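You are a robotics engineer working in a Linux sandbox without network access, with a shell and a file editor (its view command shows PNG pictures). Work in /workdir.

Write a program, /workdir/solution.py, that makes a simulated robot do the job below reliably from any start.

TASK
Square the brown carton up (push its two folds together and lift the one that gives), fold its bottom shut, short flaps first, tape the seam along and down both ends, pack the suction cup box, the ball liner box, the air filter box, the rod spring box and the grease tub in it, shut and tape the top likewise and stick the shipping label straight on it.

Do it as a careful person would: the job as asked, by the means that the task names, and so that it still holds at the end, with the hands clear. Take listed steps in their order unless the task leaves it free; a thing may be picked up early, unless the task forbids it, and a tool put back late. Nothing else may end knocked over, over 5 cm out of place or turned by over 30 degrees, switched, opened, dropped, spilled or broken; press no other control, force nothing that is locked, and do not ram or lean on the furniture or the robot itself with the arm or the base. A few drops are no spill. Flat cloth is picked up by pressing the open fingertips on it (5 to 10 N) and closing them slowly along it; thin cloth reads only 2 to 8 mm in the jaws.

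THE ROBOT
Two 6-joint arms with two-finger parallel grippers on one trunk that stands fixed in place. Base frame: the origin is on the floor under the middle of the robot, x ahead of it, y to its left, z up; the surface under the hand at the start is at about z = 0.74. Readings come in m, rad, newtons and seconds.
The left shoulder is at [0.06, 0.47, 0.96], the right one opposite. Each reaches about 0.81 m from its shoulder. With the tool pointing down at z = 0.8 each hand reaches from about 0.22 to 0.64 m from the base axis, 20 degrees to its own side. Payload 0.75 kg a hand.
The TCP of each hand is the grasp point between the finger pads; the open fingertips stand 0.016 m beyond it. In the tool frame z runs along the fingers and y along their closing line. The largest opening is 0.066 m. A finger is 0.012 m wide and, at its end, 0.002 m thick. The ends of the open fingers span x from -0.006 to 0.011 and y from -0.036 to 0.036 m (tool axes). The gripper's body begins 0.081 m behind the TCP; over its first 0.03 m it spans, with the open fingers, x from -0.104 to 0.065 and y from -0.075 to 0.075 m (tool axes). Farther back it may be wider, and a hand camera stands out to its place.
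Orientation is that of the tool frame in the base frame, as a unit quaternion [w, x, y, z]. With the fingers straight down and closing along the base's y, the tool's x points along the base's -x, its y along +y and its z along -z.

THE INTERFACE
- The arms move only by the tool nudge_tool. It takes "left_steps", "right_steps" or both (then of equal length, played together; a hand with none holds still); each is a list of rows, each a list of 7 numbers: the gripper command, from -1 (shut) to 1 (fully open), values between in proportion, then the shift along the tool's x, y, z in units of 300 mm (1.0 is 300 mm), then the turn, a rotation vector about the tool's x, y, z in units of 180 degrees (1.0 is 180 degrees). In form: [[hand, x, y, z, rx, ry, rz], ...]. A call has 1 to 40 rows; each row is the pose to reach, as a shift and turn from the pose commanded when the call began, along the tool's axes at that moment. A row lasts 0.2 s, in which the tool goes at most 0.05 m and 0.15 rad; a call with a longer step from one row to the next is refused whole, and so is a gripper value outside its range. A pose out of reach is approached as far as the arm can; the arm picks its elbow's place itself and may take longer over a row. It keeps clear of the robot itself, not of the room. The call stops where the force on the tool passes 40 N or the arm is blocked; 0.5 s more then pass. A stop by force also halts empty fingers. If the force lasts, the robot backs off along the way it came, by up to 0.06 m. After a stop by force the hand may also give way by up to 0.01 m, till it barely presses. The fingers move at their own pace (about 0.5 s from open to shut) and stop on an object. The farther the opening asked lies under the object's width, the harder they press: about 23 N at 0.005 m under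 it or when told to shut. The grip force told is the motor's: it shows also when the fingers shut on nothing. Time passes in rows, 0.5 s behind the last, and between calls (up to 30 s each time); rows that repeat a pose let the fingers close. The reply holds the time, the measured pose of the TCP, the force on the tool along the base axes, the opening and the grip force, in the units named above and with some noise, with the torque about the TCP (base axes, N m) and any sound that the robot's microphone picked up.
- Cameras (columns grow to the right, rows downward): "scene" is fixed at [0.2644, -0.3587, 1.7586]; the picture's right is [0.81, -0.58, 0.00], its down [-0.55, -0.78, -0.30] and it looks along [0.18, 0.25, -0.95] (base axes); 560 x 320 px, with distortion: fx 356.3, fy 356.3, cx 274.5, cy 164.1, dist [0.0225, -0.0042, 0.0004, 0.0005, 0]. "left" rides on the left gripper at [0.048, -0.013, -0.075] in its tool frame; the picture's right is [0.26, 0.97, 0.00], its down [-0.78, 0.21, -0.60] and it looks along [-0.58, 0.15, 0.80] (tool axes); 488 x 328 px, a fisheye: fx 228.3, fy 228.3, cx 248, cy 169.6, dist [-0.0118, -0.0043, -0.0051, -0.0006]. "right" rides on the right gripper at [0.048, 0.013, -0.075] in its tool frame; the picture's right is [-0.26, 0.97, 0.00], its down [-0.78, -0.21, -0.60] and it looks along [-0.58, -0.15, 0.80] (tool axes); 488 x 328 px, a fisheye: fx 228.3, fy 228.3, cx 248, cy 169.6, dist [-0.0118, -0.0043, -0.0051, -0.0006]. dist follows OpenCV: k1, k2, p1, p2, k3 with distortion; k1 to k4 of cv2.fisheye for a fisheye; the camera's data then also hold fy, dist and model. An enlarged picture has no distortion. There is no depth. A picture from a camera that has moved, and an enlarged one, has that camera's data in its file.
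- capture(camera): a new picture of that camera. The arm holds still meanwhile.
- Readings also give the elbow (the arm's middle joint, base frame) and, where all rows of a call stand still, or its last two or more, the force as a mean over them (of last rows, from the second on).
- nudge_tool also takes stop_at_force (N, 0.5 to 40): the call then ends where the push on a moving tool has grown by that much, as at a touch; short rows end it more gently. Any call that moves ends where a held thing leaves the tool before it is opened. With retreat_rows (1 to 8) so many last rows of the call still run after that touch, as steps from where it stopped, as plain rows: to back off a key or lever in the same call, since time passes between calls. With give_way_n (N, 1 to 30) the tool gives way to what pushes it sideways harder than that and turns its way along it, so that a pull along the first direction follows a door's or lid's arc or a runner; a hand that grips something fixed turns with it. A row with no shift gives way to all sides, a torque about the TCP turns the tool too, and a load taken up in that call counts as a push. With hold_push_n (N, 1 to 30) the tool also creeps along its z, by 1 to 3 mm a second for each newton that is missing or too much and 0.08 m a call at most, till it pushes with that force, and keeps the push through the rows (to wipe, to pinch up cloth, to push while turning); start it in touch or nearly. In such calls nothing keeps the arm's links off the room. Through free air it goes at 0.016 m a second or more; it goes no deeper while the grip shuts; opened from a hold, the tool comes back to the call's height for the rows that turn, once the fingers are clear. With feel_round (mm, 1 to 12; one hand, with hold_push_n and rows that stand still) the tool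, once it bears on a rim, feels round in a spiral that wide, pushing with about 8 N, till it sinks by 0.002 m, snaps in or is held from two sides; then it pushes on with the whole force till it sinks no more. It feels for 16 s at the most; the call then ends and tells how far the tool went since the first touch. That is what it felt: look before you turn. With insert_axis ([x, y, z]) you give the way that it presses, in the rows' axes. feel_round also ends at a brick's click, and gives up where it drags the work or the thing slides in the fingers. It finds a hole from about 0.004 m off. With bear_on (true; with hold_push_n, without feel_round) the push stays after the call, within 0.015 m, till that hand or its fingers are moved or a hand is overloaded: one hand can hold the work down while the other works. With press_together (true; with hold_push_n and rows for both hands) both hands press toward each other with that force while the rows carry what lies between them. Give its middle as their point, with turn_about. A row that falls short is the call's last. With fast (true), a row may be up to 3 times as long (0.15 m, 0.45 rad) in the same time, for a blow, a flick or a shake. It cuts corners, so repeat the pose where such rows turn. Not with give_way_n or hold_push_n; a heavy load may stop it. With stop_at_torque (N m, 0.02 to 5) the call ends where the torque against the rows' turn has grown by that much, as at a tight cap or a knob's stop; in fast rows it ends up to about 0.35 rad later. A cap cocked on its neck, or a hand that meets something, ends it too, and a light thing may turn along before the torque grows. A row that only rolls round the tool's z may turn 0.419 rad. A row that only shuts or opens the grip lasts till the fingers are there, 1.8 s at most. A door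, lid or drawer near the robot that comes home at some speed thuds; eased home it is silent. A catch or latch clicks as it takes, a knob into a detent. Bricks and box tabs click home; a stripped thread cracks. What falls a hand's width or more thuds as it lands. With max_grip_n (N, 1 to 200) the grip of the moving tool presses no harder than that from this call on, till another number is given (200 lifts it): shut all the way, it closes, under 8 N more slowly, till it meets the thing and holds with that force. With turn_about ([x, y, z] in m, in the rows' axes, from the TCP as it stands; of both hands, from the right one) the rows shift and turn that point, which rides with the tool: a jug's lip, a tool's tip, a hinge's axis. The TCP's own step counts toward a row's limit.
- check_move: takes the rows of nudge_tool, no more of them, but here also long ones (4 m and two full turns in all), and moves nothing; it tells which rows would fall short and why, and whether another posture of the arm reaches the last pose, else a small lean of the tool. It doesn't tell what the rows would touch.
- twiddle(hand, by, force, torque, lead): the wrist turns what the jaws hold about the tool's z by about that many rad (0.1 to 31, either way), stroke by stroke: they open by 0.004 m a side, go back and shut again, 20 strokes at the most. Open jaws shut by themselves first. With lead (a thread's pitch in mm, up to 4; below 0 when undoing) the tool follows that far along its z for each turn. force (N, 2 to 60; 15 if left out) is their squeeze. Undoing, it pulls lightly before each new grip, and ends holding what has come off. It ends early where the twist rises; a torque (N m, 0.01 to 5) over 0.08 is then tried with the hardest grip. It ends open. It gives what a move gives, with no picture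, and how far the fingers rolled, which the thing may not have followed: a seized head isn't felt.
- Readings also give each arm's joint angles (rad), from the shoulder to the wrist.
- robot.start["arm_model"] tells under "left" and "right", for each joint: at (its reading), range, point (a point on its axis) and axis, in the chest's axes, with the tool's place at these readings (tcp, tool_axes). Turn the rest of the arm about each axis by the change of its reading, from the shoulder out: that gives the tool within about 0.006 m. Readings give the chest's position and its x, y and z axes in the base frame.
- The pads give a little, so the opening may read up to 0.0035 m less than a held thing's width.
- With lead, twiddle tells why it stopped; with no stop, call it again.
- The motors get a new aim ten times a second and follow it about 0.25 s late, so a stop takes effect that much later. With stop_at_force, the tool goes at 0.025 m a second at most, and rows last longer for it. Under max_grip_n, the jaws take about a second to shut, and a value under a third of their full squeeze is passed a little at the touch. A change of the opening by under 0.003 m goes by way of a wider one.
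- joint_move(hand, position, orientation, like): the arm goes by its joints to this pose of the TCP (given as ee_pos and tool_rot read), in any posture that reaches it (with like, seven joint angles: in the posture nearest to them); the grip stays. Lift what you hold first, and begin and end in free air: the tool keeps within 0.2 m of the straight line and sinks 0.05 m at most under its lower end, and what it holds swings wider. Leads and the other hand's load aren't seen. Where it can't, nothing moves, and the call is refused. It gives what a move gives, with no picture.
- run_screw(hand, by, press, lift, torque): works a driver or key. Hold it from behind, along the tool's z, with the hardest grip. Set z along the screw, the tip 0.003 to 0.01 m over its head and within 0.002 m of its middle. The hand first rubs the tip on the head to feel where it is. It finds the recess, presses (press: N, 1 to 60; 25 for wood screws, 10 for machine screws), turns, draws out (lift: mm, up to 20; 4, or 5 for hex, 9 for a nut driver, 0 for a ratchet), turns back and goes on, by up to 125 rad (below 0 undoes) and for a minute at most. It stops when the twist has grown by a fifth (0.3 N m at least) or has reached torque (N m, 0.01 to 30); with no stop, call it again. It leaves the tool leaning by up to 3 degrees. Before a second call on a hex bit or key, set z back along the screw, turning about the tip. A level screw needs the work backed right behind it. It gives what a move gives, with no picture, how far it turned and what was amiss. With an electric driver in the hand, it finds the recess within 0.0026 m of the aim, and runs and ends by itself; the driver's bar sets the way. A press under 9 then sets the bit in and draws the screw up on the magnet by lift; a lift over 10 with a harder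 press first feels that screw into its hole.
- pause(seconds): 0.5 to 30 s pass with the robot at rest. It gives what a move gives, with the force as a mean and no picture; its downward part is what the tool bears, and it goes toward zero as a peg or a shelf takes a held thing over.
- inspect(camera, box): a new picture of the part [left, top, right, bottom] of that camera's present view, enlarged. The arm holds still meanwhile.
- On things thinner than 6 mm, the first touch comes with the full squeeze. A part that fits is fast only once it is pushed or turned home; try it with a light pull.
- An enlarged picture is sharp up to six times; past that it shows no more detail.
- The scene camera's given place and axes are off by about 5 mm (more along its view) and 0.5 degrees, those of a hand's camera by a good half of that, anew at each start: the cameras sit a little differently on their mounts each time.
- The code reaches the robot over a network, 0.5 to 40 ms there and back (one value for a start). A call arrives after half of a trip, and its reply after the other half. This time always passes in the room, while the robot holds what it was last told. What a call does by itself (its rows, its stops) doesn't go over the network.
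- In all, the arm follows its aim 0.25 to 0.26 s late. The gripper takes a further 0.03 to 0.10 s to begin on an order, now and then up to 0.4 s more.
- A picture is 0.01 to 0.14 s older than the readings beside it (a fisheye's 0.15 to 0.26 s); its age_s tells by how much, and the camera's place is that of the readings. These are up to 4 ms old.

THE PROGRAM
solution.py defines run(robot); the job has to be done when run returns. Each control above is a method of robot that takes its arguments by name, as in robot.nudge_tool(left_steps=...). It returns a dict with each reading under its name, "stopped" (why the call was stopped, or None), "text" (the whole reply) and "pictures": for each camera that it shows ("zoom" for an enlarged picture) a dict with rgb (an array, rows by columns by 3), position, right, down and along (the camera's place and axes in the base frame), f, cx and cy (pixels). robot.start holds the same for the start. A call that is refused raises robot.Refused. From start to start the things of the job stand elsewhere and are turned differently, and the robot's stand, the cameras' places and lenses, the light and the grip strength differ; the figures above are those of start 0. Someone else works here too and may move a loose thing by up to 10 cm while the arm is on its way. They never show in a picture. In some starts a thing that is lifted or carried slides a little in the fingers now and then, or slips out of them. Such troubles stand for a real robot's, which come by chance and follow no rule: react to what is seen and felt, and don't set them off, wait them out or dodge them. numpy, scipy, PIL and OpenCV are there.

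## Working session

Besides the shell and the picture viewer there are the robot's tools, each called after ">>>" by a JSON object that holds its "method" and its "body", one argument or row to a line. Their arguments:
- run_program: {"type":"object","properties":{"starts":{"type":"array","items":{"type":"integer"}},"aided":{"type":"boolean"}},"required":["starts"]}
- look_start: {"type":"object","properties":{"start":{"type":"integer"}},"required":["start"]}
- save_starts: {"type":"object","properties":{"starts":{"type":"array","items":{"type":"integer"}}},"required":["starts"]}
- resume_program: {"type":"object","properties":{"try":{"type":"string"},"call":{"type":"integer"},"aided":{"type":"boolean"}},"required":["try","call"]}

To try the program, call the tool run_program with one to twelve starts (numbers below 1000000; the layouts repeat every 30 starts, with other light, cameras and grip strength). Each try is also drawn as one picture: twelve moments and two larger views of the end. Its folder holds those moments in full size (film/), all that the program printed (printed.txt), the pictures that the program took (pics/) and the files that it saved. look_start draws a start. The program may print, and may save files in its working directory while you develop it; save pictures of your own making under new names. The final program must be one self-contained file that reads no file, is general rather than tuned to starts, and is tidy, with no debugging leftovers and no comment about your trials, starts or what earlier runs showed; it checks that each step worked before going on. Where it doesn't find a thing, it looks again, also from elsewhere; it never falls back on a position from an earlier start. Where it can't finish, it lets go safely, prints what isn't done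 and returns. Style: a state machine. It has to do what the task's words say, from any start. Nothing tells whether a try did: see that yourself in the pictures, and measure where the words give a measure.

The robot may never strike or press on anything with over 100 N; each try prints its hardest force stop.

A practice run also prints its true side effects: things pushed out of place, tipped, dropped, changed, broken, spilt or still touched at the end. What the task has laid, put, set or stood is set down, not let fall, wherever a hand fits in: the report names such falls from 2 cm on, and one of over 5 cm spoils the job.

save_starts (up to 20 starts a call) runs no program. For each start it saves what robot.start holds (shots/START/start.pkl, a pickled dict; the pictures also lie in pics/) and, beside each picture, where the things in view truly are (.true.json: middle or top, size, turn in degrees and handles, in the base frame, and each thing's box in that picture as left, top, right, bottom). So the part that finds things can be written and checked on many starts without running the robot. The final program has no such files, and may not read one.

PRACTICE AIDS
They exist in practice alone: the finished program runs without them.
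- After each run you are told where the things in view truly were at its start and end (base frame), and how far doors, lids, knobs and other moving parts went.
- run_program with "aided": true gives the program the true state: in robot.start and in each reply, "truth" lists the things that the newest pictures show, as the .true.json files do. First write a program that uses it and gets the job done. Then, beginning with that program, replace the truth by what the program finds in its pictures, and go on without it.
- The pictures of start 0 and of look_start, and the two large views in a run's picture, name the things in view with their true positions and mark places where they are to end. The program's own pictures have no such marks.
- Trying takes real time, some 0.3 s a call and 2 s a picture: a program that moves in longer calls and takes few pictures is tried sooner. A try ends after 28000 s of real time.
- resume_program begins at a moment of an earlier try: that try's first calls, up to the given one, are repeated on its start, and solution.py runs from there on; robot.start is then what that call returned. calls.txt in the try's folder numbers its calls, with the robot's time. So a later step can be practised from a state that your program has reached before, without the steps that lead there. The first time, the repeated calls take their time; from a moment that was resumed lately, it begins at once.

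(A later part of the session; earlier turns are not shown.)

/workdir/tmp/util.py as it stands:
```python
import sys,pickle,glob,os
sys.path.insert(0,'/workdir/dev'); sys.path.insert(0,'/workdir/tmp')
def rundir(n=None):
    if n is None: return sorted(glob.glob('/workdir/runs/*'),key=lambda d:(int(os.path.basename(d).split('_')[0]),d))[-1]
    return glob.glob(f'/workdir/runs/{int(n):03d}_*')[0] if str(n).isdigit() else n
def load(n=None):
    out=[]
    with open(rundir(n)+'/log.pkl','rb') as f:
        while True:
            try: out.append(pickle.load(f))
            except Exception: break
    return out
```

```bash
cd /workdir && cat runs/078_start37/out.txt | cut -c1-200 | head -40; ls runs/078_start37/pics | head -40; grep -n "def fit_label" -A48 f/d_vision.py; grep -n "def blobs" -A22 f/d_vision.py; grep -n "def find_label" -A8 f/f_bench.py; grep -n "def seek" -A24 f/f_bench.py
```

```text
== 0 survey t=0 cpu=0
  1 s L (331 359 1035) lag(1 -0 1) F(3 -2 2) w66 >> C(363 -93 823)88 CUP(505 197 760)-147/0 FILT(552 57 760)-50/0 GREA(420 67 759)0/0 LINE(339 103 755)-165/0 SHIP(621 199 815)-95/0 SPRI(412 207 754)-1
  2 s R (330 -458 1065) lag(0 2 1) F(3 1 2) w66 >> GUN(451 -484 769)11/0 TEAL(435 412 750)-91/0
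  6 s L (373 32 990) lag(-1 0 -0) F(-4 6 -1) w66 >> LABE(646 197 777)-95/0 rb-0
  7 m L (374 31 991) lag(-1 -1 1) F(-3 5 -1) w66 
  8 SEE goods teal(516 174)E(11 -23) green(345 110)E(6 7) blue(558 64)E(6 7) red(419 214)E(7 7) yellow(427 74)E(7 7)
  9 s L (331 359 1035) lag(1 -1 1) F(3 -2 2) w66 
survey: the label is not to be seen
== 10 survey t=8 cpu=1
  14 SEE suction cup box (502 199 760) yaw 33 ERR (-3 2 0) 0 tilt 0 q 0.00 cpu 0.2
  14 SEE goods teal(502 199)E(-3 2) green(345 110)E(6 7) blue(557 65)E(5 8) red(419 214)E(7 7) yellow(426 74)E(6 7)
survey: the label is not to be seen
== 15 survey t=8 cpu=2
  17 SEE goods teal(502 200)E(-3 3) green(345 110)E(6 7) blue(557 65)E(5 8) red(419 214)E(7 7) yellow(426 74)E(6 7)
survey: the label is not to be seen
== 18 survey t=8 cpu=3
  24 s L (407 259 988) lag(-0 1 -2) F(-4 3 -2) w66 
  25 m L (408 258 989) lag(1 1 -1) F(-3 3 -2) w66 
  26 SEE goods teal(524 176)E(19 -21) green(345 110)E(6 7) blue(558 64)E(6 7) red(419 214)E(7 7) yellow(426 74)E(6 7)
  27 s L (331 359 1035) lag(1 -1 1) F(4 -2 2) w66 
survey: the label is not to be seen
Not done: the job stopped at "survey", at the carton's bottom with 0 goods packed.
== 28 end t=14 cpu=4
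TRUE (array([ 0.363, -0.093,  0.823]), 88.0, 'bb0 bw178 bt0')
000_left.json
000_left.png
000_right.json
000_right.png
000_scene.json
000_scene.png
003_zoom.json
003_zoom.png
004_zoom.json
004_zoom.png
005_zoom.json
005_zoom.png
009_left.json
009_left.png
011_zoom.json
011_zoom.png
012_zoom.json
012_zoom.png
013_zoom.json
013_zoom.png
014_zoom.json
014_zoom.png
015_zoom.json
015_zoom.png
016_zoom.json
016_zoom.png
017_zoom.json
017_zoom.png
018_zoom.json
018_zoom.png
019_zoom.json
019_zoom.png
020_zoom.json
020_zoom.png
021_zoom.json
021_zoom.png
022_zoom.json
022_zoom.png
024_zoom.json
024_zoom.png
232:def fit_label(picture, z=LABEL_Z):
233-    """The label at a height, as a flat box whose x points away from the robot, or None."""
234-    def box(x):
235-        return Box(V(x[0], x[1], z), rotz(x[2]), LABEL_HALF)
236-
237-    def score(x):
238-        points, normals = picture.outline(corners(box(x)))
239-        inner, outer = (sample(blue, points + sign * DEPTHS * normals) for sign in (-1, 1))
240-        return (np.minimum((inner - outer) / (inner[-1] + 10), 0.45) * sample(picture.free, points)).mean()
241-
242-    blue, found = picture.rgb[..., 2].copy(), []
243-    for least in (110, 140, 170, 200):
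244-        for middle, area in picture.blobs(picture.rgb.min(2) > least, z):
245-            if 0.6 < area / (4 * LABEL_HALF[0] * LABEL_HALF[1]) < 1.5 and norm(middle - WORK_AREA.centre[:2]) < 0.5:
246-                yaw = max(range(-90, 90, 5), key=lambda angle: score((*middle, angle)))
247-                found.append(climb(score, (*middle, yaw), V(0.001, 0.001, 1)))
248-    best = max(found, key=score, default=None)
249-    return box(best) if found and score(best) > 0.18 else None
250-
251-
252-def gun_match(picture, p, R, looks):
253-    return sum(picture.match(tint, p + shape @ R.T)[0] for tint, shape in looks)
254-
255-
256-def roll_lines(p, R, eye):
257-    """Points on the rims and sides of the tape roll that show from the eye, and the way that each line runs."""
258-    eye, points, runs = (eye - p) @ R - ROLL, [], []
259-    ring = np.array([heading(angle) for angle in range(0, 360, 4)])
260-    for side in (1, -1):
261-        shown = ring[(ring @ eye > ROLL_RADIUS) | (side * eye[2] > 0.024)]
262-        tangent = heading(bearing(eye) + side * math.degrees(math.acos(ROLL_RADIUS / norm(eye * FLAT))))
263-        points += [ROLL_RADIUS * shown + UP * side * 0.024, ROLL_RADIUS * tangent + np.linspace(-0.022, 0.022, 12)[:, None] * UP]
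264-        runs += [np.cross(UP, shown), np.tile(UP, (12, 1))]
265-    return p + (ROLL + np.vstack(points)) @ R.T, np.vstack(runs) @ R.T
266-
267-
268-def fit_gun(picture):
269-    """The pose of the tape gun as it lies on the table, or None."""
270-    def pose(x):
271-        return V(x[0], x[1], GUN_Z) - rotz(x[2]) @ ROLL, rotz(x[2])
272-
273-    def score(x):
274-        return gun_match(picture, *pose(x), GUN_LOOKS)
275-
276-    found = []
277-    for middle, area in picture.blobs(picture.tint('red'), GUN_Z + 0.026):
278-        if 0.0025 < area < 0.006:
279-            yaw = max(range(-90, 90, 3), key=lambda angle: score((*middle, angle)))
280-            found.append(climb(score, (*middle, yaw), V(0.001, 0.001, 0.5)))
92:    def blobs(self, shown, z):
93-        """The patches where something shows, laid on a level plane: middle and area."""
94-        mask = cv2.morphologyEx((shown * self.free > 0.5).astype(np.uint8), cv2.MORPH_CLOSE, np.ones((3, 3)))
95-        found = []
96-        for contour in cv2.findContours(mask, cv2.RETR_LIST, cv2.CHAIN_APPROX_SIMPLE)[0]:
97-            if cv2.contourArea(contour) > 20 and self.rays(contour[:, 0])[:, 2].max() < -0.2:
98-                moments = cv2.moments(cv2.convexHull(self.on_plane(contour[:, 0], z)[:, :2].astype(np.float32) * 1000))
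99-                found.append((V(moments['m10'], moments['m01']) / moments['m00'] / 1000, moments['m00'] / 1e6))
100-        return found
101-
102-    def outline(self, vertices, loose=0):
103-        """Points on a convex body's outline, and outward steps of one metre; not between the last loose vertices."""
104-        uv = self.project(vertices)
105-        first = cv2.convexHull(uv.astype(np.float32), returnPoints=False)[:, 0]
106-        second = np.roll(first, -1)
107-        side = uv[second] - uv[first]
108-        ends = np.r_[0, np.cumsum(np.linalg.norm(side, axis=1) * (np.minimum(first, second) < len(uv) - loose))]
109-        marks = (np.arange(72) + 0.5) / 72 * ends[-1]
110-        n = np.searchsorted(ends, marks) - 1
111-        points = uv[first[n]] + side[n] * ((marks - ends[n]) / np.diff(ends)[n])[:, None]
112-        normals = side[n, ::-1] * V(1, -1) / np.linalg.norm(side[n], axis=1, keepdims=True)
113-        return points, normals * self.focal[0] / norm(vertices.mean(0) - self.eye)
114-
177:    def find_label(self):
178-        self.label = self.seek('label', lambda picture, _: fit_label(picture), [self.label or WORK_AREA])
179-
180-    def find_flat(self):
181-        def fit(picture, attempt):
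182-            if self.tube and not attempt:
183-                return fit_flat(picture, self.tube.middle, 0.03, self.tube.yaw + np.arange(-8, 9, 2))
184-            return fit_flat(picture, V(0.43, self.left - 0.45, 0), 0.16, range(-135, -44, 2))
185-
140:    def seek(self, name, fit, boxes, free=HANDS, allowed=0.03):
141-        """Find a thing where it was last, else with a wider and freer view, else anywhere on the table."""
142-        points = outline_of(boxes)
143-        for attempt in range(2 if boxes[0] is WORK_AREA else 0, 3):
144-            if attempt == 2:
145-                points = outline_of([WORK_AREA])
146-            if (found := fit(self.look(points, (0.035, 0.12, 0.04)[attempt], free, 0 if attempt else allowed), attempt)) is not None:
147-                return found
148-        raise Trouble(f'the {name} is not to be seen')
149-
150-    def find_good(self, good):
151-        """Where the scene camera does not show a good, the hands' cameras look for it."""
152-        last = self.goods.get(good, WORK_AREA)
153-        try:
154-            self.goods[good] = self.seek(good.name, lambda picture, _: fit_good(picture, good), [last])
155-        except Trouble:
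156-            for hand in HANDS:
157-                toward = (self.arms[hand].kin.shoulder - last.centre) * FLAT
158-                point = last.centre * FLAT + UP * 0.9 + unit(toward) * max(0.03, norm(toward) - 0.62)
159-                self.perform(eyeing(hand, point, toward, 0.09), **{hand: 1})
160-                if box := fit_good(self.view_from(hand), good):
161-                    self.goods[good] = box
162-                    return
163-            raise
164-
```

```bash
cd /workdir && cat tmp/off.py; grep -n "make_room" -A200 runs/078_start52/out.txt | cut -c1-220 | sed -n 1,120p
```

```text
"""offline: J,L=restore('067_start9', call) gives a Dev job with the readings of that call"""
import sys,os,glob,pickle,zlib
os.environ['OMP_NUM_THREADS']=os.environ['OPENBLAS_NUM_THREADS']='1'
src=''.join(open(f).read() for f in sorted(glob.glob('/workdir/f/[a-z]_*.py')))
exec(compile(src,'all','exec'),globals())
from util import load
_logs={}
class Stub:
    start=None; truth={}; n=0; now={}
def restore(run,call):
    d=glob.glob(f'/workdir/runs/{run}')[0]
    if d not in _logs: _logs[d]=load(d)
    L=_logs[d]; n=max(k for k in (int(os.path.basename(f)[3:-4]) for f in glob.glob(d+'/ck_*.bin')) if k<=call)
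    ck=pickle.loads(zlib.decompress(open(f'{d}/ck_{n}.bin','rb').read()))
    J=Dev(Stub(),ck); J.state=ck['state']; base=ck['n']-(n if os.path.exists(d+'/ck_0.bin') else 0)
    first=min(int(os.path.basename(f)[3:-4]) for f in glob.glob(d+'/ck_*.bin')); L=[None]*first+L
    for k in range(call,max(first-1,call-30),-1):
        if 'left_ee_pos' in L[k][2]:
            for h in HANDS: J.arms[h].read(L[k][2]); J.arms[h].aim=J.arms[h].angles+J.arms[h].offsets
            break
    return J,L
def zoom(J,L,call,masked=True): return J.shown(L[call][2]['pictures']['zoom'],masked)
def truth(L,call): return {t['name']:t for t in L[call][2].get('truth') or []}
def draw(P,*pointsets,scale=1.5):
    im=cv2.resize(P.data['rgb'][...,::-1].copy(),None,fx=scale,fy=scale)
    for pts,c in zip(pointsets,[(255,0,255),(255,255,0),(0,255,0),(0,255,255)]*3):
        uv=pts if pts.shape[1]==2 else P.project(pts)
        for u in uv*scale: cv2.circle(im,tuple(int(round(a)) for a in u),1,c,-1)
    return im
84:== 111 make_room t=131 cpu=11
85-  112 SEE goods teal(345 86)E(3 3) green(350 181)E(3 4) blue(453 210)E(2 4) red(589 -12)E(4 6) yellow(464 104)E(3 4)
86-  113 s R (201 -471 1066) lag(0 -1 2) F(2 -0 2) w0 
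87-  114 SEE tape gun (534 -437 772) yaw 27.7 q 0.00 cpu 0.2
88-  115 SEE flat carton (377 -15) yaw -73.5 angle 2 ERR (5 3) 0.5 true bb0 q 0.51 cpu 0.2
89-  SHIFT suction cup box left Grasp(turn=270, lean=0, roll=0) (573 280 760)
90-  116 s L (343 89 833) lag(-1 1 1) F(-4 6 0) w0 >> TEAL(436 410 791)-90/0
91-  117 m L (346 87 804) lag(2 -2 2) F(1 -1 2) w66 
92-  118 HAND suction cup box (-4 -4)
93-  119 m L (343 90 801) lag(-1 1 -1) F(2 -1 2) w66 
94-  120 m L (342 88 762) lag(1 2 -0) F(1 -1 3) w66 
95-  121 m L (342 88 761) lag(1 2 -1) F(1 0 6) w53 
96-  122 m L (340 90 826) lag(-1 4 -6) F(0 1 -4) w53 >> CUP(339 84 825)-69/1
97-  123 m L (571 286 830) lag(-2 3 -1) F(-9 4 -0) w53 >> CUP(571 277 828)-90/1 TEAL(435 412 750)-91/0
98-  124 m L (571 285 830) lag(-2 3 -1) F(-9 4 0) w53 
99-  125 m L (574 284 829) lag(1 2 -2) F(-9 4 -1) w53 
100-  126 m L (575 283 782) lag(2 0 1) F(1 -1 2) w53 >> CUP(575 274 780)-91/0
101-  127 m L (575 283 762) lag(2 0 1) F(2 -0 0) w53 >> CUP(575 274 760)-91/0 TEAL(436 410 791)-90/0
102-  128 m L (574 283 759) lag(1 0 -2) F(2 -1 1) w66 
103-  129 m L (574 283 824) lag(1 1 -7) F(-0 1 -3) w66 >> TEAL(435 412 750)-91/0
104-  130 s L (330 360 1035) lag(-0 -0 2) F(5 -1 2) w66 
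105-  131 SEE goods green(350 182)E(3 5) blue(453 210)E(2 4) red(589 -12)E(4 6) yellow(464 104)E(3 4) teal(578 280)E(3 6)
106-  132 m R (199 -471 1064) lag(-2 -1 -0) F(0 -0 0) w0 
107-  134 s R (555 -26 820) lag(-2 1 2) F(-4 -5 2) w0 
108-  135 m R (581 -13 781) lag(-2 2 3) F(-5 -7 3) w0 >> TEAL(436 410 791)-90/0
109-  136 m R (590 -10 771) lag(1 2 4) F(-6 -6 7) w0 
110-  137 m R (586 -88 756) lag(-3 -4 -11) F(6 5 -3) w0 >> SPRI(583 -51 760)7/90
111-  138 m R (589 -85 772) lag(-0 -1 -4) F(3 4 -5) w0 
112-  139 m R (559 -100 817) lag(2 -0 -2) F(4 4 -4) w0 
113-  140 s R (331 -460 1065) lag(0 0 2) F(3 1 3) w0 >> TEAL(435 412 750)-91/0
114-  141 SEE goods green(350 181)E(3 4) blue(453 211)E(2 5) red(588 -39)E(5 12) yellow(464 104)E(3 4) teal(578 280)E(3 6)
115-  SHIFT rod spring box right Grasp(turn=20, lean=30, roll=-14) (673 -270 754)
116-  143 s R (595 -32 825) lag(-2 2 2) F(-8 -7 0) w0 >> TEAL(436 410 791)-90/0
117-  144 m R (597 -31 797) lag(0 3 4) F(1 2 1) w60 
118-  145 HAND rod spring box (-4 1)
119-  146 m R (594 -33 789) lag(-3 1 -4) F(1 2 1) w60 
120-  147 m R (593 -35 751) lag(-2 -1 -2) F(-7 -6 2) w60 >> SPRI(583 -50 760)176/90
121-  148 m R (594 -33 752) lag(-1 -0 -1) F(-4 -3 2) w27 >> SPRI(581 -43 763)-78/103
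122:make_room: the rod spring box is not in the right hand
123-  149 m R (594 -34 752) lag(-1 -1 -1) F(-2 -2 0) w39 >> SPRI(579 -41 760)177/90
124-  150 m R (575 -47 838) lag(-2 -1 -8) F(1 -0 -4) w39 >> SPRI(578 -45 760)-164/90
125-  152 s R (330 -460 1066) lag(0 0 2) F(4 0 2) w39 >> TEAL(435 412 750)-91/0
126:== 152 make_room t=199 cpu=25
127-  153 SEE goods green(350 182)E(3 5) blue(453 210)E(2 4) red(584 -37)E(6 8) yellow(464 104)E(3 4) teal(578 280)E(3 6)
128-  154 s R (201 -469 1066) lag(0 1 2) F(2 1 2) w39 
129-  155 SEE tape gun (534 -436 772) yaw 27.6 q 0.00 cpu 0.2
130-  156 SEE flat carton (376 -15) yaw -73.5 angle 2 ERR (5 3) 0.5 true bb0 q 0.51 cpu 0.2
131-  SHIFT rod spring box right Grasp(turn=180, lean=30, roll=0) (673 -270 754)
132-  158 s R (590 -30 825) lag(-2 2 2) F(-9 -8 1) w39 >> TEAL(436 410 791)-90/0
133-  159 m R (591 -30 796) lag(-1 2 4) F(1 2 2) w60 
134-  160 HAND rod spring box False
135:make_room: the rod spring box has been moved
136-  161 m R (591 -30 796) lag(-1 2 4) F(0 0 2) w66 
137-  162 m R (574 -43 882) lag(-1 -1 -5) F(0 0 -2) w66 
138-  164 s R (331 -460 1066) lag(1 0 2) F(3 0 4) w66 >> TEAL(435 412 750)-91/0
139:== 164 make_room t=214 cpu=27
140-  165 SEE goods green(350 182)E(3 5) blue(453 210)E(2 4) red(583 -37)E(5 8) yellow(464 104)E(3 4) teal(578 280)E(3 6)
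141-  166 s R (201 -470 1066) lag(0 -0 2) F(2 1 2) w66 
142-  167 SEE tape gun (534 -437 772) yaw 27.6 q 0.00 cpu 0.1
143-  168 SEE flat carton (377 -14) yaw -73.5 angle 2 ERR (5 3) 0.5 true bb0 q 0.51 cpu 0.2
144-  SHIFT rod spring box right Grasp(turn=180, lean=30, roll=0) (673 -270 754)
145-  170 s R (591 -30 825) lag(-2 2 3) F(-9 -8 1) w66 >> TEAL(436 410 791)-90/0
146-  171 m R (592 -30 796) lag(-1 2 3) F(-1 1 2) w60 
147-  172 HAND rod spring box False
148-  173 m R (589 -31 789) lag(-3 1 -3) F(-2 -2 1) w60 
149-  174 m R (592 -29 753) lag(-0 2 1) F(-7 -5 2) w60 
150-  175 m R (592 -30 752) lag(-0 1 -1) F(-9 -7 3) w27 >> SPRI(575 -43 760)105/90
151:make_room: the rod spring box is not in the right hand
152-  176 m R (592 -30 751) lag(-1 1 -1) F(-6 -5 3) w39 >> SPRI(575 -43 760)-86/90
153-  177 m R (575 -44 840) lag(0 -2 -7) F(-0 -0 -3) w39 
154-  179 s R (331 -460 1065) lag(0 -0 1) F(3 -0 2) w39 >> TEAL(435 412 750)-91/0
155:== 179 make_room t=233 cpu=28
156-  180 SEE goods green(350 182)E(3 5) blue(453 210)E(2 4) red(581 -35)E(6 8) yellow(464 104)E(3 4) teal(578 280)E(3 6)
157-  181 s R (200 -470 1066) lag(-0 0 2) F(1 2 2) w39 
158-  182 SEE tape gun (534 -436 772) yaw 27.6 q 0.00 cpu 0.2
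159-  183 SEE flat carton (377 -14) yaw -73.5 angle 2 ERR (5 3) 0.5 true bb0 q 0.51 cpu 0.2
160-  SHIFT rod spring box right Grasp(turn=0, lean=-30, roll=0) (673 -270 754)
161-  185 s R (583 -29 823) lag(-2 2 3) F(-8 -7 0) w39 >> TEAL(436 410 791)-90/0
162-  186 m R (584 -29 792) lag(-1 2 3) F(-1 -3 2) w60 
163-  187 HAND rod spring box False
164:make_room: the rod spring box has been moved
165-  188 m R (584 -30 790) lag(-1 1 -0) F(3 2 1) w66 
166-  189 m R (567 -42 882) lag(-3 2 -3) F(0 1 -4) w66 
167-  190 s R (330 -460 1066) lag(-0 1 2) F(3 1 3) w66 >> TEAL(435 412 750)-91/0
168:Not done: the job stopped at "make_room", at the carton's bottom with 0 goods packed.
169-== 190 end t=246 cpu=30
170-TRUE (array([ 0.362, -0.143,  0.823]), 106.0, 'bb0 bw178 bt0')
```

```bash
cd /workdir && cat > tmp/m1.py <<'E'
import cv2,numpy as np
a=cv2.imread('runs/078_start37/pics/005_zoom.png'); b=cv2.imread('runs/078_start37/pics/000_scene.png')
print(a.shape,b.shape)
b=cv2.resize(b,None,fx=a.shape[1]/b.shape[1],fy=a.shape[1]/b.shape[1])
cv2.imwrite('tmp/a.png',np.vstack([a,b]))
E
python3 tmp/m1.py; grep -n "def sliding" -A22 f/e_moves.py; grep -n "def free_up" -A32 f/f_bench.py; sed -n 1,60p f/c_things.py
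```

```text
(318, 560, 3) (320, 560, 3)
365:def sliding(hand, box, R, way):
366-    """Shut fingers, held with these axes, press on the top of a good and slide it."""
367-    def key(share, back, press=0):
368-        return (*tip_at(box.centre + UP * (box.half[2] + 0.3 * back) + way * share - R[:, 2] * back, R, 0), -press * UP)
369-
370-    return [stroke(0.1, 1, **{hand: [key(0, 0.05), key(0, 0.01)]}), stroke(0.02, 1, **{hand: [key(0, -0.001), key(0, -0.001, 5)]}),
371-            stroke(0.04, 2, **{hand: key(1, -0.001, 5)}), stroke(0.02, **{hand: [key(1, 0), raised(key(1, 0), 0.008)]}),
372-            stroke(0.1, **{hand: key(1, 0.05)})]
373-
374-
375-def label_key(point, ahead, swing, opening):
376-    """The left hand with its fingers one over the other, pointing a little below level and swung about their closing line."""
377-    return tip_at(point, frame(ahead * cosd(26) - UP * sind(26), cross(ahead, UP)) @ rot(LEFT, swing), opening)
378-
379-
380-def peeling(label, swing):
381-    """The left hand pinches the label's free end and draws it off the feeder."""
382-    def key(along, up, opening):
383-        return label_key(label.centre + label.axes[:, 0] * (along - LABEL_HALF[0]) + UP * up, label.axes[:, 0], swing, opening)
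384-
385-    return [stroke(0.12, left=[key(-0.06, 0.09, 0.03), key(-0.04, 0.005, 0.03)]), stroke(0.04, 1, left=key(0.012, 0, 0.03)),
386-            stroke(0.1, 4, left=key(0.012, 0, 0)), stroke(0.035, left=[key(-0.04, 0.01, 0), key(-0.11, 0.04, 0)]),
387-            stroke(0.08, left=key(-0.11, 0.15, 0))]
364:    def free_up(self, good):
365-        """Slide a good that is hemmed in or far off to where it is easier to take; whether there was a way."""
366-        box, things = self.goods[good], self.obstacles(but=good)
367-        solids, around = Solids(things), Solids([thing for thing in things if thing is not self.room[1]])
368-
369-        def takes(way):
370-            moved = box._replace(centre=box.centre + way)
371-            return sum(len(self.grasps(hand, good, moved, solids, relay_grasps(good))) for hand in HANDS) / len(turns_of(good))
372-
373-        rim, least, ways, options = skin(box, 0.012), takes(0) + 1, [], []
374-        for way in sorted((V(*step, 0) for step in grid(0.18, 0.018)), key=norm):
375-            if len(ways) < 24 and box.centre[0] + way[0] > self.near + 0.05 and around.gap(rim + way) > 0.005 and \
376-                    min(around.gap(rim + way * share) for share in (0.2, 0.4, 0.6, 0.8)) > min(0.003, around.gap(rim)):
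377-                ways += [way] * (takes(way) > least)
378-        ways.sort(key=lambda way: 30 * norm(way) - min(takes(way), least + 6))
379-        for hand, swing, lean, turn in itertools.product(HANDS, range(-45, 46, 15), (15, 30, 45, 55, 70), range(0, 360, 45)):
380-            toward = heading(bearing(self.arms[hand].kin.shoulder - box.centre) + swing)
381-            R = leaning(toward, lean, toward) @ rotz(turn)
382-            if (room := self.room_for(hand, sliding(hand, box, R, np.zeros(3))[:2], things, 1)) > 0.002:
383-                options.append((min(room, 0.01) - lean / 20000, hand, R))
384-        for way, (_, hand, R) in itertools.product(ways, sorted(options, key=lambda option: -option[0])[:12]):
385-            if self.room_for(hand, strokes := sliding(hand, box, R, way), things, 1) > 0.002:
386-                self.arms.grip(hand, 0)
387-                self.perform(strokes, **{hand: 1})
388-                self.goods[good] = box._replace(centre=box.centre + way)
389-                return True
390-        return False
391-
392-    def set_down(self, hand, good, grasp, goal):
393-        self.put(hand, good, raised(good_key(goal, grasp), -0.001), 0.07, opening_for(good))
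394-        self.goods[good] = goal
395-
396-    def shift(self, good, hand, grasp, goal):


# ---------------------------------------------------------------- the things of the job

HALF_LENGTH, HALF_WIDTH, CARD, FLAP = 0.1165, 0.0812, 0.004, 0.08
SIDES = ('near', 'far', 'left', 'right')
FLAT_HALF = V(0.1955, 0.132, 0.005)
LABEL_HALF, LABEL_Z = V(0.057, 0.038, 0.0), 0.815
FEEDER = block((-0.04, 0.088), (-0.062, 0.062), (TABLE - LABEL_Z, 0))     # in the label's frame
BOARD_SLOPE = 40
WORK_AREA = block((0.27, 0.74), (-0.56, 0.26), (TABLE, TABLE + 0.06))

# size and slot are in mm; a slot is x, y and turn in the carton, and the tool's two leans there
Good = namedtuple('Good', 'name tint size slot')
GOODS = [Good('suction cup box', 'teal', (55, 55, 40), (-72, 3, 0, 22, 0)),
         Good('ball liner box', 'green', (60, 40, 30), (60, -27, 180, 18, 10)),
         Good('air filter box', 'blue', (62, 42, 40), (-3, 29, 0, -6, 10)),
         Good('rod spring box', 'red', (62, 40, 28), (71, 26, 180, 20, -10)),
         Good('grease tub', 'yellow', (51, 51, 38), (-8, -28, 0, -20, -10))]
TUB = GOODS[-1]


def drum(centre, radius, low, high, taper=1.0):
    """Points round both ends of an upright cylinder or cone."""
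    ring = radius * np.array([heading(angle) for angle in range(0, 360, 12)])
    return np.vstack([V(*centre, low) + taper * ring, V(*centre, high) + ring])


def good_box(good, x, y, yaw, floor=TABLE):
    return Box(V(x, y, floor + good.size[2] / 2000), rotz(yaw), V(*good.size) / 2000)


def good_shape(good, box):
    if good == TUB:
        return drum(box.centre[:2], box.half[0], box.centre[2] - box.half[2], box.centre[2] + box.half[2], 0.86)
    return corners(box)


# The tape gun's frame: from the middle of the roller, x from the handle to the head, z along the roller.
ROLL, ROLL_RADIUS, ROLLER_RADIUS, GUN_Z = V(-0.1075, 0.061, 0), 0.055, 0.0123, 0.7725
HANDLE = block((-0.2955, -0.1665), (0.0232, 0.0448), (-0.02, 0.0145))
GUN_BOXES = [HANDLE, block((-0.034, 0.013), (-0.013, 0.028), (-0.03, 0.025)), block((-0.19, -0.02), (0.0, 0.07), (-0.0325, -0.025)),
             *(Box(ROLL, rotz(angle), V(0.053, 0.022, 0.028)) for angle in range(0, 180, 45))]
GUN_LOOKS = [('red', drum(ROLL[:2], 0.0365, 0.0255, 0.026)), ('dark', drum((0, 0), ROLLER_RADIUS, 0.012, 0.024)),
             ('red', corners(Box(HANDLE.centre, HANDLE.axes, HANDLE.half - V(0.001, 0.001, 0.004)))),
             ('tape', drum(ROLL[:2], ROLL_RADIUS, -0.024, 0.0245))]


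class Carton(namedtuple('Carton', 'x y yaw skew near far left right crease')):
    """The standing carton. yaw points to its near end; the upper flaps' angles count inward from upright.

    crease is the height of the long flaps' creases: it stands on its lower flaps or on its taped bottom.
    """
    ON_FLAPS, ON_BOTTOM = 0.922, 0.846

    @property
    def centre(self):
        return V(self.x, self.y, 0)

    @property
```

View /workdir/tmp/a.png

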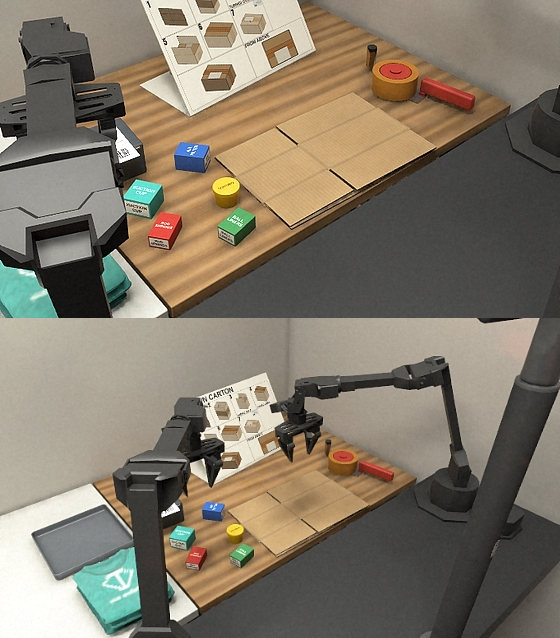

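```bash
cd /workdir && sed -n 1,140p f/f_bench.py
```

```text
# ---------------------------------------------------------------- the bench: what is where, and how to look and to get about

PARKS = {'left': [(0.33, 0.36, 1.05), (0.25, 0.62, 1.02)],
         'right': [(0.33, -0.46, 1.08), (0.2, -0.47, 1.08), (0.17, -0.3, 1.05), (0.06, -0.27, 1.05), (0.06, -0.16, 1.05)]}


def outline_of(boxes):
    return np.vstack([skin(box, 0.06) for box in boxes])


class Bench:
    def __init__(self, robot):
        self.arms = Arms(robot)
        self.camera = np.eye(3), np.zeros(3)
        self.view = Picture(robot.start['pictures']['scene'], *self.camera)
        self.near, self.left, self.room = fit_room(self.shown(robot.start['pictures']['scene']))
        self.goods, self.gun, self.label, self.tube, self.carton = {}, None, None, None, None
        self.in_hand, self.doubted, self.spoilt, self.chance = None, None, set(), np.random.default_rng(1)
        self.extra = [block((0.25, 0.75), (-0.66, 0.3), (TABLE, 0.82))]

    # ---- getting about

    def obstacles(self, but=None):
        boxes = self.room + self.extra + [box for good, box in self.goods.items() if good != but]
        if self.gun and but != 'gun':
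            boxes += placed(GUN_BOXES, *self.gun)
        if self.label:
            boxes += placed([FEEDER], *self.label[:2]) + [self.label] * (but != 'label')
        if self.tube:
            boxes += self.tube.boxes()
        return boxes + (self.carton.bulk() if self.carton else [])

    def posture(self, hand, keys, bend=0):
        """The best posture from which the hand can follow the keys, with the wrist bent a given way if told, and its ease."""
        arm, found = self.arms[hand], []
        for q in arm.kin.postures(*keys[0][:2]):
            if q[4] * bend >= 0 and (way := arm.follow(keys, q)):
                ease = min(map(arm.kin.ease, way))
                found.append((ease + 0.1 * (q[4] > 0), q, ease))
        return max(found, key=lambda item: item[0])[1:] if found else (None, -1)

    def reaches(self, strokes, bend=0, ease=0.0):
        return all(self.posture(hand, keys, bend)[1] > ease for hand in HANDS if (keys := keys_of(strokes, hand)))

    def first_in_reach(self, variants, bend=0):
        for strokes in variants:
            if self.reaches(strokes, bend):
                break
        return strokes

    def room_for(self, hand, strokes, obstacles, bend):
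        """How freely a hand can do its part of the strokes; below zero where it cannot."""
        arm, keys = self.arms[hand], keys_of(strokes, hand)
        q, ease = self.posture(hand, keys, bend)
        if q is None:
            return -1
        return min(ease / 10, *(Solids(obstacles).gap(arm.points(q, keys[0][2])) for q in arm.follow(keys, q)))

    def go(self, hand, posture):
        arm = self.arms[hand]
        for q in self.arms.route(hand, posture, self.obstacles()):
            gently = arm.load and q[4] * arm.aim[4] > 0 and min(abs(q[4]), abs(arm.aim[4])) > 0.15
            (self.arms.glide if gently else self.arms.swing)(hand, q)

    def approach(self, strokes, **bends):
        """Bring the named hands to where their strokes begin."""
        postures = {hand: self.posture(hand, keys_of(strokes, hand), bend)[0] for hand, bend in bends.items()}
        for hand, posture in postures.items():
            if posture is None:
                raise Trouble(f'the work is out of the {hand} hand\'s reach')
        for hand, posture in postures.items():
            other = OTHER[hand]
            if other in bends and Solids(self.arms[other].boxes()).gap(self.arms[hand].points(posture)) < 0.02:
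                self.go(other, self.parks(other)[0])
            self.go(hand, posture)

    def play(self, strokes):
        for part in strokes:
            try:
                self.arms.move(part.speed, 0.5, part.hold, **part.ways)
            except Trouble:
                if not part.may_stop:
                    raise
            if part.check and not part.check[0](self.arms):
                raise Trouble(part.check[1])

    def perform(self, strokes, **bends):
        self.approach(strokes, **bends)
        self.play(strokes)

    def parks(self, hand):
        """Postures that keep an arm out of the way, the handiest first."""
        arm, found = self.arms[hand], []
        for place in np.array(PARKS[hand]):
            back = (arm.kin.shoulder - place) * FLAT
            q = max(arm.kin.postures(place, leaning(back, 10, back)), key=lambda q: q[4])
            if not found or Solids(self.room).gap(arm.points(q)) > 0.025:
                found.append(q)
        return found

    def touch(self, hand, key):
        """Lower the hand through a key till the table stops it; the height of its lowest point there."""
        arm = self.arms[hand]
        self.arms.move(**{hand: raised(key, 0.018)}, hold=1)
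        free, weight = arm.lag[2], arm.force[2]
        for depth in np.arange(0.001, 0.03, 0.004):
            self.arms.move(0.03, hold=1, **{hand: raised(key, -depth)})
            if arm.lag[2] - free > 0.006 or arm.force[2] - weight > 11:
                return hand_points(*arm.pose, arm.width)[:, 2].min() + 0.0005
        raise Trouble('the table is not where it was thought to be')

    # ---- looking

    def shown(self, data, masked=True):
        return Picture(data, *self.camera, [box for hand in HANDS if masked for box in self.arms[hand].boxes()])

    def enlarged(self, points, margin):
        """What the scene camera shows round these points."""
        uv, shape = self.view.project(points), V(1.75, 1)
        half = (np.ptp(uv, axis=0) / 2 + margin * self.view.focal / norm(points.mean(0) - self.view.eye)) / shape
        half = min(max(half.max(), 27), (self.view.size / shape).min() / 2) * shape
        middle = np.clip((uv.min(0) + uv.max(0)) / 2, half, self.view.size - half)
        box = np.r_[middle - half, middle + half].round().astype(int).tolist()
        return self.arms.robot.inspect(camera='scene', box=box)['pictures']['zoom']

    def hidden(self, hand, points, posture=None):
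        return Solids(self.arms[hand].boxes(posture)).hide(points, self.view.eye, 0.01).mean()

    def look(self, points, margin=0.02, free=HANDS, allowed=0.03):
        """A picture of these points, with the free hands out of the way."""
        for hand in free:
            if (now := self.hidden(hand, points)) > allowed:
                share, n = min((max(self.hidden(hand, points, q), allowed), n) for n, q in enumerate(self.parks(hand)))
                if share < now:
                    self.go(hand, self.parks(hand)[n])
        return self.shown(self.enlarged(points, margin))

    def seek(self, name, fit, boxes, free=HANDS, allowed=0.03):
```

```bash
cd /workdir && sed -n 164,363p f/f_bench.py; sed -n 392,421p f/f_bench.py
```

```text
    def find_goods(self):
        picture = self.look(outline_of(list(self.goods.values()) or [block((0.28, 0.62), (self.left - 0.36, self.left), (TABLE, 0.78))]))
        for good in GOODS:
            if box := fit_good(picture, good):
                self.goods[good] = box
            else:
                self.find_good(good)

    def find_gun(self, free=HANDS):
        boxes = placed(GUN_BOXES, *self.gun) if self.gun else [WORK_AREA]
        self.gun = self.seek('tape gun', lambda picture, _: fit_gun(picture), boxes, free)

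    def find_label(self):
        self.label = self.seek('label', lambda picture, _: fit_label(picture), [self.label or WORK_AREA])

    def find_flat(self):
        def fit(picture, attempt):
            if self.tube and not attempt:
                return fit_flat(picture, self.tube.middle, 0.03, self.tube.yaw + np.arange(-8, 9, 2))
            return fit_flat(picture, V(0.43, self.left - 0.45, 0), 0.16, range(-135, -44, 2))

        self.tube = self.seek('flat carton', fit, self.tube.boxes() if self.tube else [WORK_AREA])

    def find_tube(self):
        self.tube = self.seek('opened carton', lambda picture, _: fit_tube(picture, self.tube), self.tube.boxes(), allowed=0.1)

    def find_carton(self, free=HANDS, **flaps):
        def fit(picture, attempt):
            return fit_carton(picture, self.carton, flaps, *((0.035, 14, 0.3), (0.09, 24, 0.2), (0.12, 36, 0.16))[attempt])

        self.carton = self.seek('carton', fit, self.carton.boxes(), free, 0.1)

    def view_from(self, hand):
        data = self.arms.robot.capture(camera=hand)['pictures'][hand]
        (p0, R0), (p1, R1) = self.arms[hand].read_pose, self.arms[hand].pose
        return Picture(data, R1 @ R0.T, p1 + R1 @ R0.T @ (data['position'] - p0) - data['position'])

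    def correction(self, name, place, shift):
        """What to add to a thing's place, when a hand's camera shows it shifted by so much (None: not at all).

        A big shift means that it has been moved, unless the scene camera has found it in the same place twice.
        """
        confirmed = self.doubted is not None and norm(self.doubted - place) < 0.008
        self.doubted = None
        if shift is not None and norm(shift) < (0.03 if confirmed else 0.02):
            return shift * 0.65
        if not confirmed:
            self.doubted = place
            raise Trouble(f'the {name} has been moved')
        return np.zeros(3)

    # ---- learning the errors of the camera and of the joints

    def showing_postures(self, hand, count=9):
        """Varied postures in which the scene camera sees both fingertips, in a short order."""
        arm, solids = self.arms[hand], Solids(self.obstacles())
        found, sideways = [], (-0.16, 0.18) if hand == 'left' else (-0.46, 0.04)
        for _ in range(4000):
            point = self.chance.uniform((0.3, sideways[0], 0.815), (0.6, sideways[1], 1.02))
            toward = heading(bearing(arm.kin.shoulder - point) + self.chance.uniform(-130, 130))
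            p, R = tip_at(point, leaning(toward, self.chance.uniform(25, 95), toward) @ rotz(self.chance.uniform(-180, 180)))
            uv, sight = self.view.project(point), unit(self.view.eye - point) @ R
            ground = point + (point - self.view.eye) * (point[2] - TABLE) / (self.view.eye - point)[2]
            if (uv < 30).any() or (uv > self.view.size - 30).any() or abs(sight[1]) > 0.6 or sight[2] > 0.2 or \
                    ground[0] < self.near + 0.04:
                continue
            q = min(arm.kin.postures(p, R), key=lambda q: abs(q[3]), default=None)
            if q is None or arm.kin.ease(q) < 0.1 or solids.gap(arm.points(q)) < 0.03:
                continue
            tips = point + np.array([V(0, s * 0.034, -z) for s in (1, -1) for z in (0, 0.02)]) @ R.T
            if not Solids(placed(PALM, p, R) + arm.boxes(q)[-2:]).hide(tips, self.view.eye, 0.012).any():
                found.append(q)
            if len(found) == 4 * count:
                break
        chosen, order = found[:1], [arm.aim]
        for _ in range(min(count, len(found)) - 1):
            chosen.append(max(found, key=lambda q: min(norm((q - other) * V(3, 3, 3, 1, 1, 0.3)) for other in chosen)))
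        while chosen:
            chosen.sort(key=lambda q: -np.abs(q - order[-1]).max())
            order.append(chosen.pop())
        return order[1:]

    def touching_keys(self, hand):
        """Two free spots on the table, far apart, that the hand reaches."""
        kin, found = self.arms[hand].kin, []
        solids = Solids([box for box in self.obstacles() if box is not self.room[1]])
        for x, y in itertools.product(np.arange(self.near + 0.05, 0.68, 0.02), self.left - np.arange(0.03, 0.75, 0.02)):
            toward = (kin.shoulder - V(x, y, 0)) * FLAT
            if 0.3 < norm(toward) < 0.68 and (room := solids.gap(V(x, y, TABLE + 0.005)[None])) > 0.03:
                key = tip_at(V(x, y, TABLE), leaning(toward, np.interp(norm(toward), (0.5, 0.68), (5, 40)), toward), 0)
                found.append((min(room, 0.06), key))
        found = [key for _, key in sorted(found, key=lambda item: -item[0])[:150]
                 if solids.gap(hand_points(*key)) > 0.022 and self.posture(hand, [raised(key, 0.1), raised(key, -0.02)], 1)[1] > 0.05]
        return found[:1] + sorted(found[1:], key=lambda key: -norm(key[0] - found[0][0]))[:1]

    def learn(self, shots, touches, reach):
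        """Fit the errors to the fingertips in these pictures and to the touches; how well that fits."""
        sights = []
        for hand, angles, width, picture in shots:
            picture.place(*self.camera)
            pose = self.arms[hand].kin.pose(angles + self.arms[hand].offsets)
            sights.append((hand, angles, picture, find_fingers(picture, *pose, width, reach)))
        if reach < 0.005 and min(sum(len(sight[3]) for sight in sights if sight[0] == hand) for hand in HANDS) < 8:
            raise Trouble('too few fingertips were seen')
        errors, misfit = solve_errors(self.arms, sights, touches)
        self.camera = rmat(errors[:3]), errors[3:6]
        self.view.place(*self.camera)
        for hand, offsets in zip(HANDS, errors[6:].reshape(2, 6)):
            arm = self.arms[hand]
            arm.aim, arm.offsets = arm.aim + offsets - arm.offsets, offsets
        return misfit

    # ---- handling the goods

    def grasps(self, hand, good, box, solids, options):
        """The options by which the hand can take a good from above, the best first, with their merits."""
        arm, found, lies_there = self.arms[hand], [], box is self.goods.get(good)
        for grasp in options:
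            if lies_there and (hand, good, grasp) in self.spoilt:
                continue
            key = good_key(box, grasp)
            low, high = (max(arm.kin.postures(*raised(key, up)), key=lambda q: q[4], default=None) for up in (0, 0.07))
            if low is None or high is None or min(low[4], high[4]) < 0 or np.abs(low - high).max() > 0.9:
                continue
            if (ease := min(arm.kin.ease(low), arm.kin.ease(high))) > 0 and min(low[2], high[2]) > (0.5 if lies_there else 0.62):
                gap = min(solids.gap(arm.points(q, opening_for(good))) for q in (low, (low + high) / 2, high))
                if gap > 0.003:
                    askew = abs(grasp.roll) + abs(wrap(grasp.turn, 90)) * (good != TUB)
                    found.append((50 * min(gap, 0.012) + ease - abs(grasp.lean) / 100 - askew / 30, grasp))
        return sorted(found, reverse=True)

    def take(self, hand, good, grasp):
        arm, box = self.arms[hand], self.goods[good]
        key = (*good_key(box, grasp), opening_for(good))
        self.approach([stroke(0, **{hand: [raised(key, 0.07), key]})], **{hand: 1})
        self.arms.move(**{hand: raised(key, 0.04)}, hold=1)
        seen = fit_good(self.view_from(hand), good)
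        box = box._replace(centre=box.centre + self.correction(good.name, box.centre, seen and seen.centre - box.centre))
        key = good_key(box, grasp)
        self.arms.settle(hand)
        self.arms.move(0.05, hold=1, **{hand: [raised(key, 0.036), key]})
        if arm.lag[2] > 0.006:
            self.spoilt.add((hand, good, grasp))
            raise Trouble(f'a finger came down on the {good.name}')
        self.arms.grip(hand, 0)
        self.check_held(hand, good)
        p, R = arm.goal
        arm.load = [Box((box.centre - p) @ R, R.T @ box.axes, box.half)]
        self.in_hand = hand, good, grasp, self.goods.pop(good)
        self.arms.move(0.1, **{hand: raised(key, 0.07)})
        self.check_held(hand, good)

    def check_held(self, hand, good):
        if abs(self.arms[hand].width + 0.002 - good.size[1] / 1000) > 0.006:
            self.arms[hand].load, self.in_hand = [], None
            raise Trouble(f'the {good.name} is not in the {hand} hand')

    def put(self, hand, good, key, height, opening):
        """Carry a good to a height over a key, set it down there and leave it."""
        self.approach([stroke(0, **{hand: [raised(key, height), key]})], **{hand: 1})
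        self.check_held(hand, good)
        self.arms.move(**{hand: raised(key, min(height, 0.09))}, hold=1)
        self.arms.settle(hand)
        self.play([stroke(0.08, **{hand: raised(key, 0.02)}), stroke(0.03, 1, **{hand: key})])
        self.check_held(hand, good)
        if self.arms[hand].lag[2] > 0.015:
            raise Trouble(f'the {good.name} has come down on something')
        self.arms.grip(hand, opening, 3)
        self.arms[hand].load, self.in_hand = [], None
        self.arms.move(0.1, **{hand: raised(key, height)})

    def free_spots(self, good, solids):
        """Places on the table with room for a good, the roomiest first."""
        spots = [(min(solids.gap(V(x, y, TABLE + 0.02)[None]), x - self.near + 0.014, 0.07), x, y)
                 for x in np.arange(self.near + 0.038, 0.68, 0.02) for y in self.left - np.arange(0.045, 0.72, 0.022)]
        return [(room, x, y) for room, x, y in sorted(spots, reverse=True) if room > good.size[0] / 2000 + 0.018]

    def plan_shift(self, good, hands, taken, merit):
        """A hand, a grasp and the best free place to move a good to, clear of the boxes that are taken; or None."""
        box, things = self.goods[good], self.obstacles(but=good)
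        solids = Solids(things)
        spots = self.free_spots(good, Solids([thing for thing in things if thing is not self.room[1]] + taken))
        ways = sorted(((value, hand, grasp) for hand in hands
                       for value, grasp in self.grasps(hand, good, box, solids, any_grasp(good))), reverse=True)
        tried, found = set(), {}
        for _, hand, grasp in ways:
            if (hand, grasp.lean) in tried or found or len(tried) > 8:
                continue
            tried.add((hand, grasp.lean))
            for room, x, y in spots:
                reach = [norm((self.arms[name].kin.shoulder - V(x, y, 0)) * FLAT) for name in (hand, 'right')]
                if reach[0] > 0.6 + 0.19 * sind(abs(grasp.lean)) or len(found) > 5 or (hands == ['left'] and reach[1] > 0.67):
                    continue
                for yaw in range(0, 360, 30):
                    goal = good_box(good, x, y, yaw)
                    if (way := self.grasps(hand, good, goal, solids, [grasp])) and (value := merit(good, goal)) is not None:
                        found.setdefault((x, y), []).append((min(value, way[0][0]) + 10 * room, (hand, grasp, goal)))
        return max(sum(found.values(), []), key=lambda item: item[0])[1] if found else None

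    def set_down(self, hand, good, grasp, goal):
        self.put(hand, good, raised(good_key(goal, grasp), -0.001), 0.07, opening_for(good))
        self.goods[good] = goal

    def shift(self, good, hand, grasp, goal):
        self.take(hand, good, grasp)
        self.set_down(hand, good, grasp, goal)


def opening_for(good):
    return min(OPEN, good.size[1] / 1000 + 0.02)


def turns_of(good):
    return range(0, 360, 30 if good == TUB else 90 if good.size[0] == good.size[1] else 180)


def packing_grasps(good):
    return [Grasp(turn, good.slot[3], 0) for turn in turns_of(good)]


def relay_grasps(good):
    return [Grasp(turn, lean, roll) for turn in turns_of(good) for lean in (0, 15, -15, 30, -30, -42)
            for roll in ((0,) if good == TUB else (0, 12, -12))]


def any_grasp(good):
    askew = ((0, 0), (0, 12), (0, -12), (0, 22), (0, -22), (20, 14), (20, -14), (-20, 14), (-20, -14))
    return [Grasp(turn + twist, lean, roll) for turn in turns_of(good) for lean in (0, 15, -15, 30, -30, -42, -52)
            for twist, roll in (askew[:1] if good == TUB else askew)]
```

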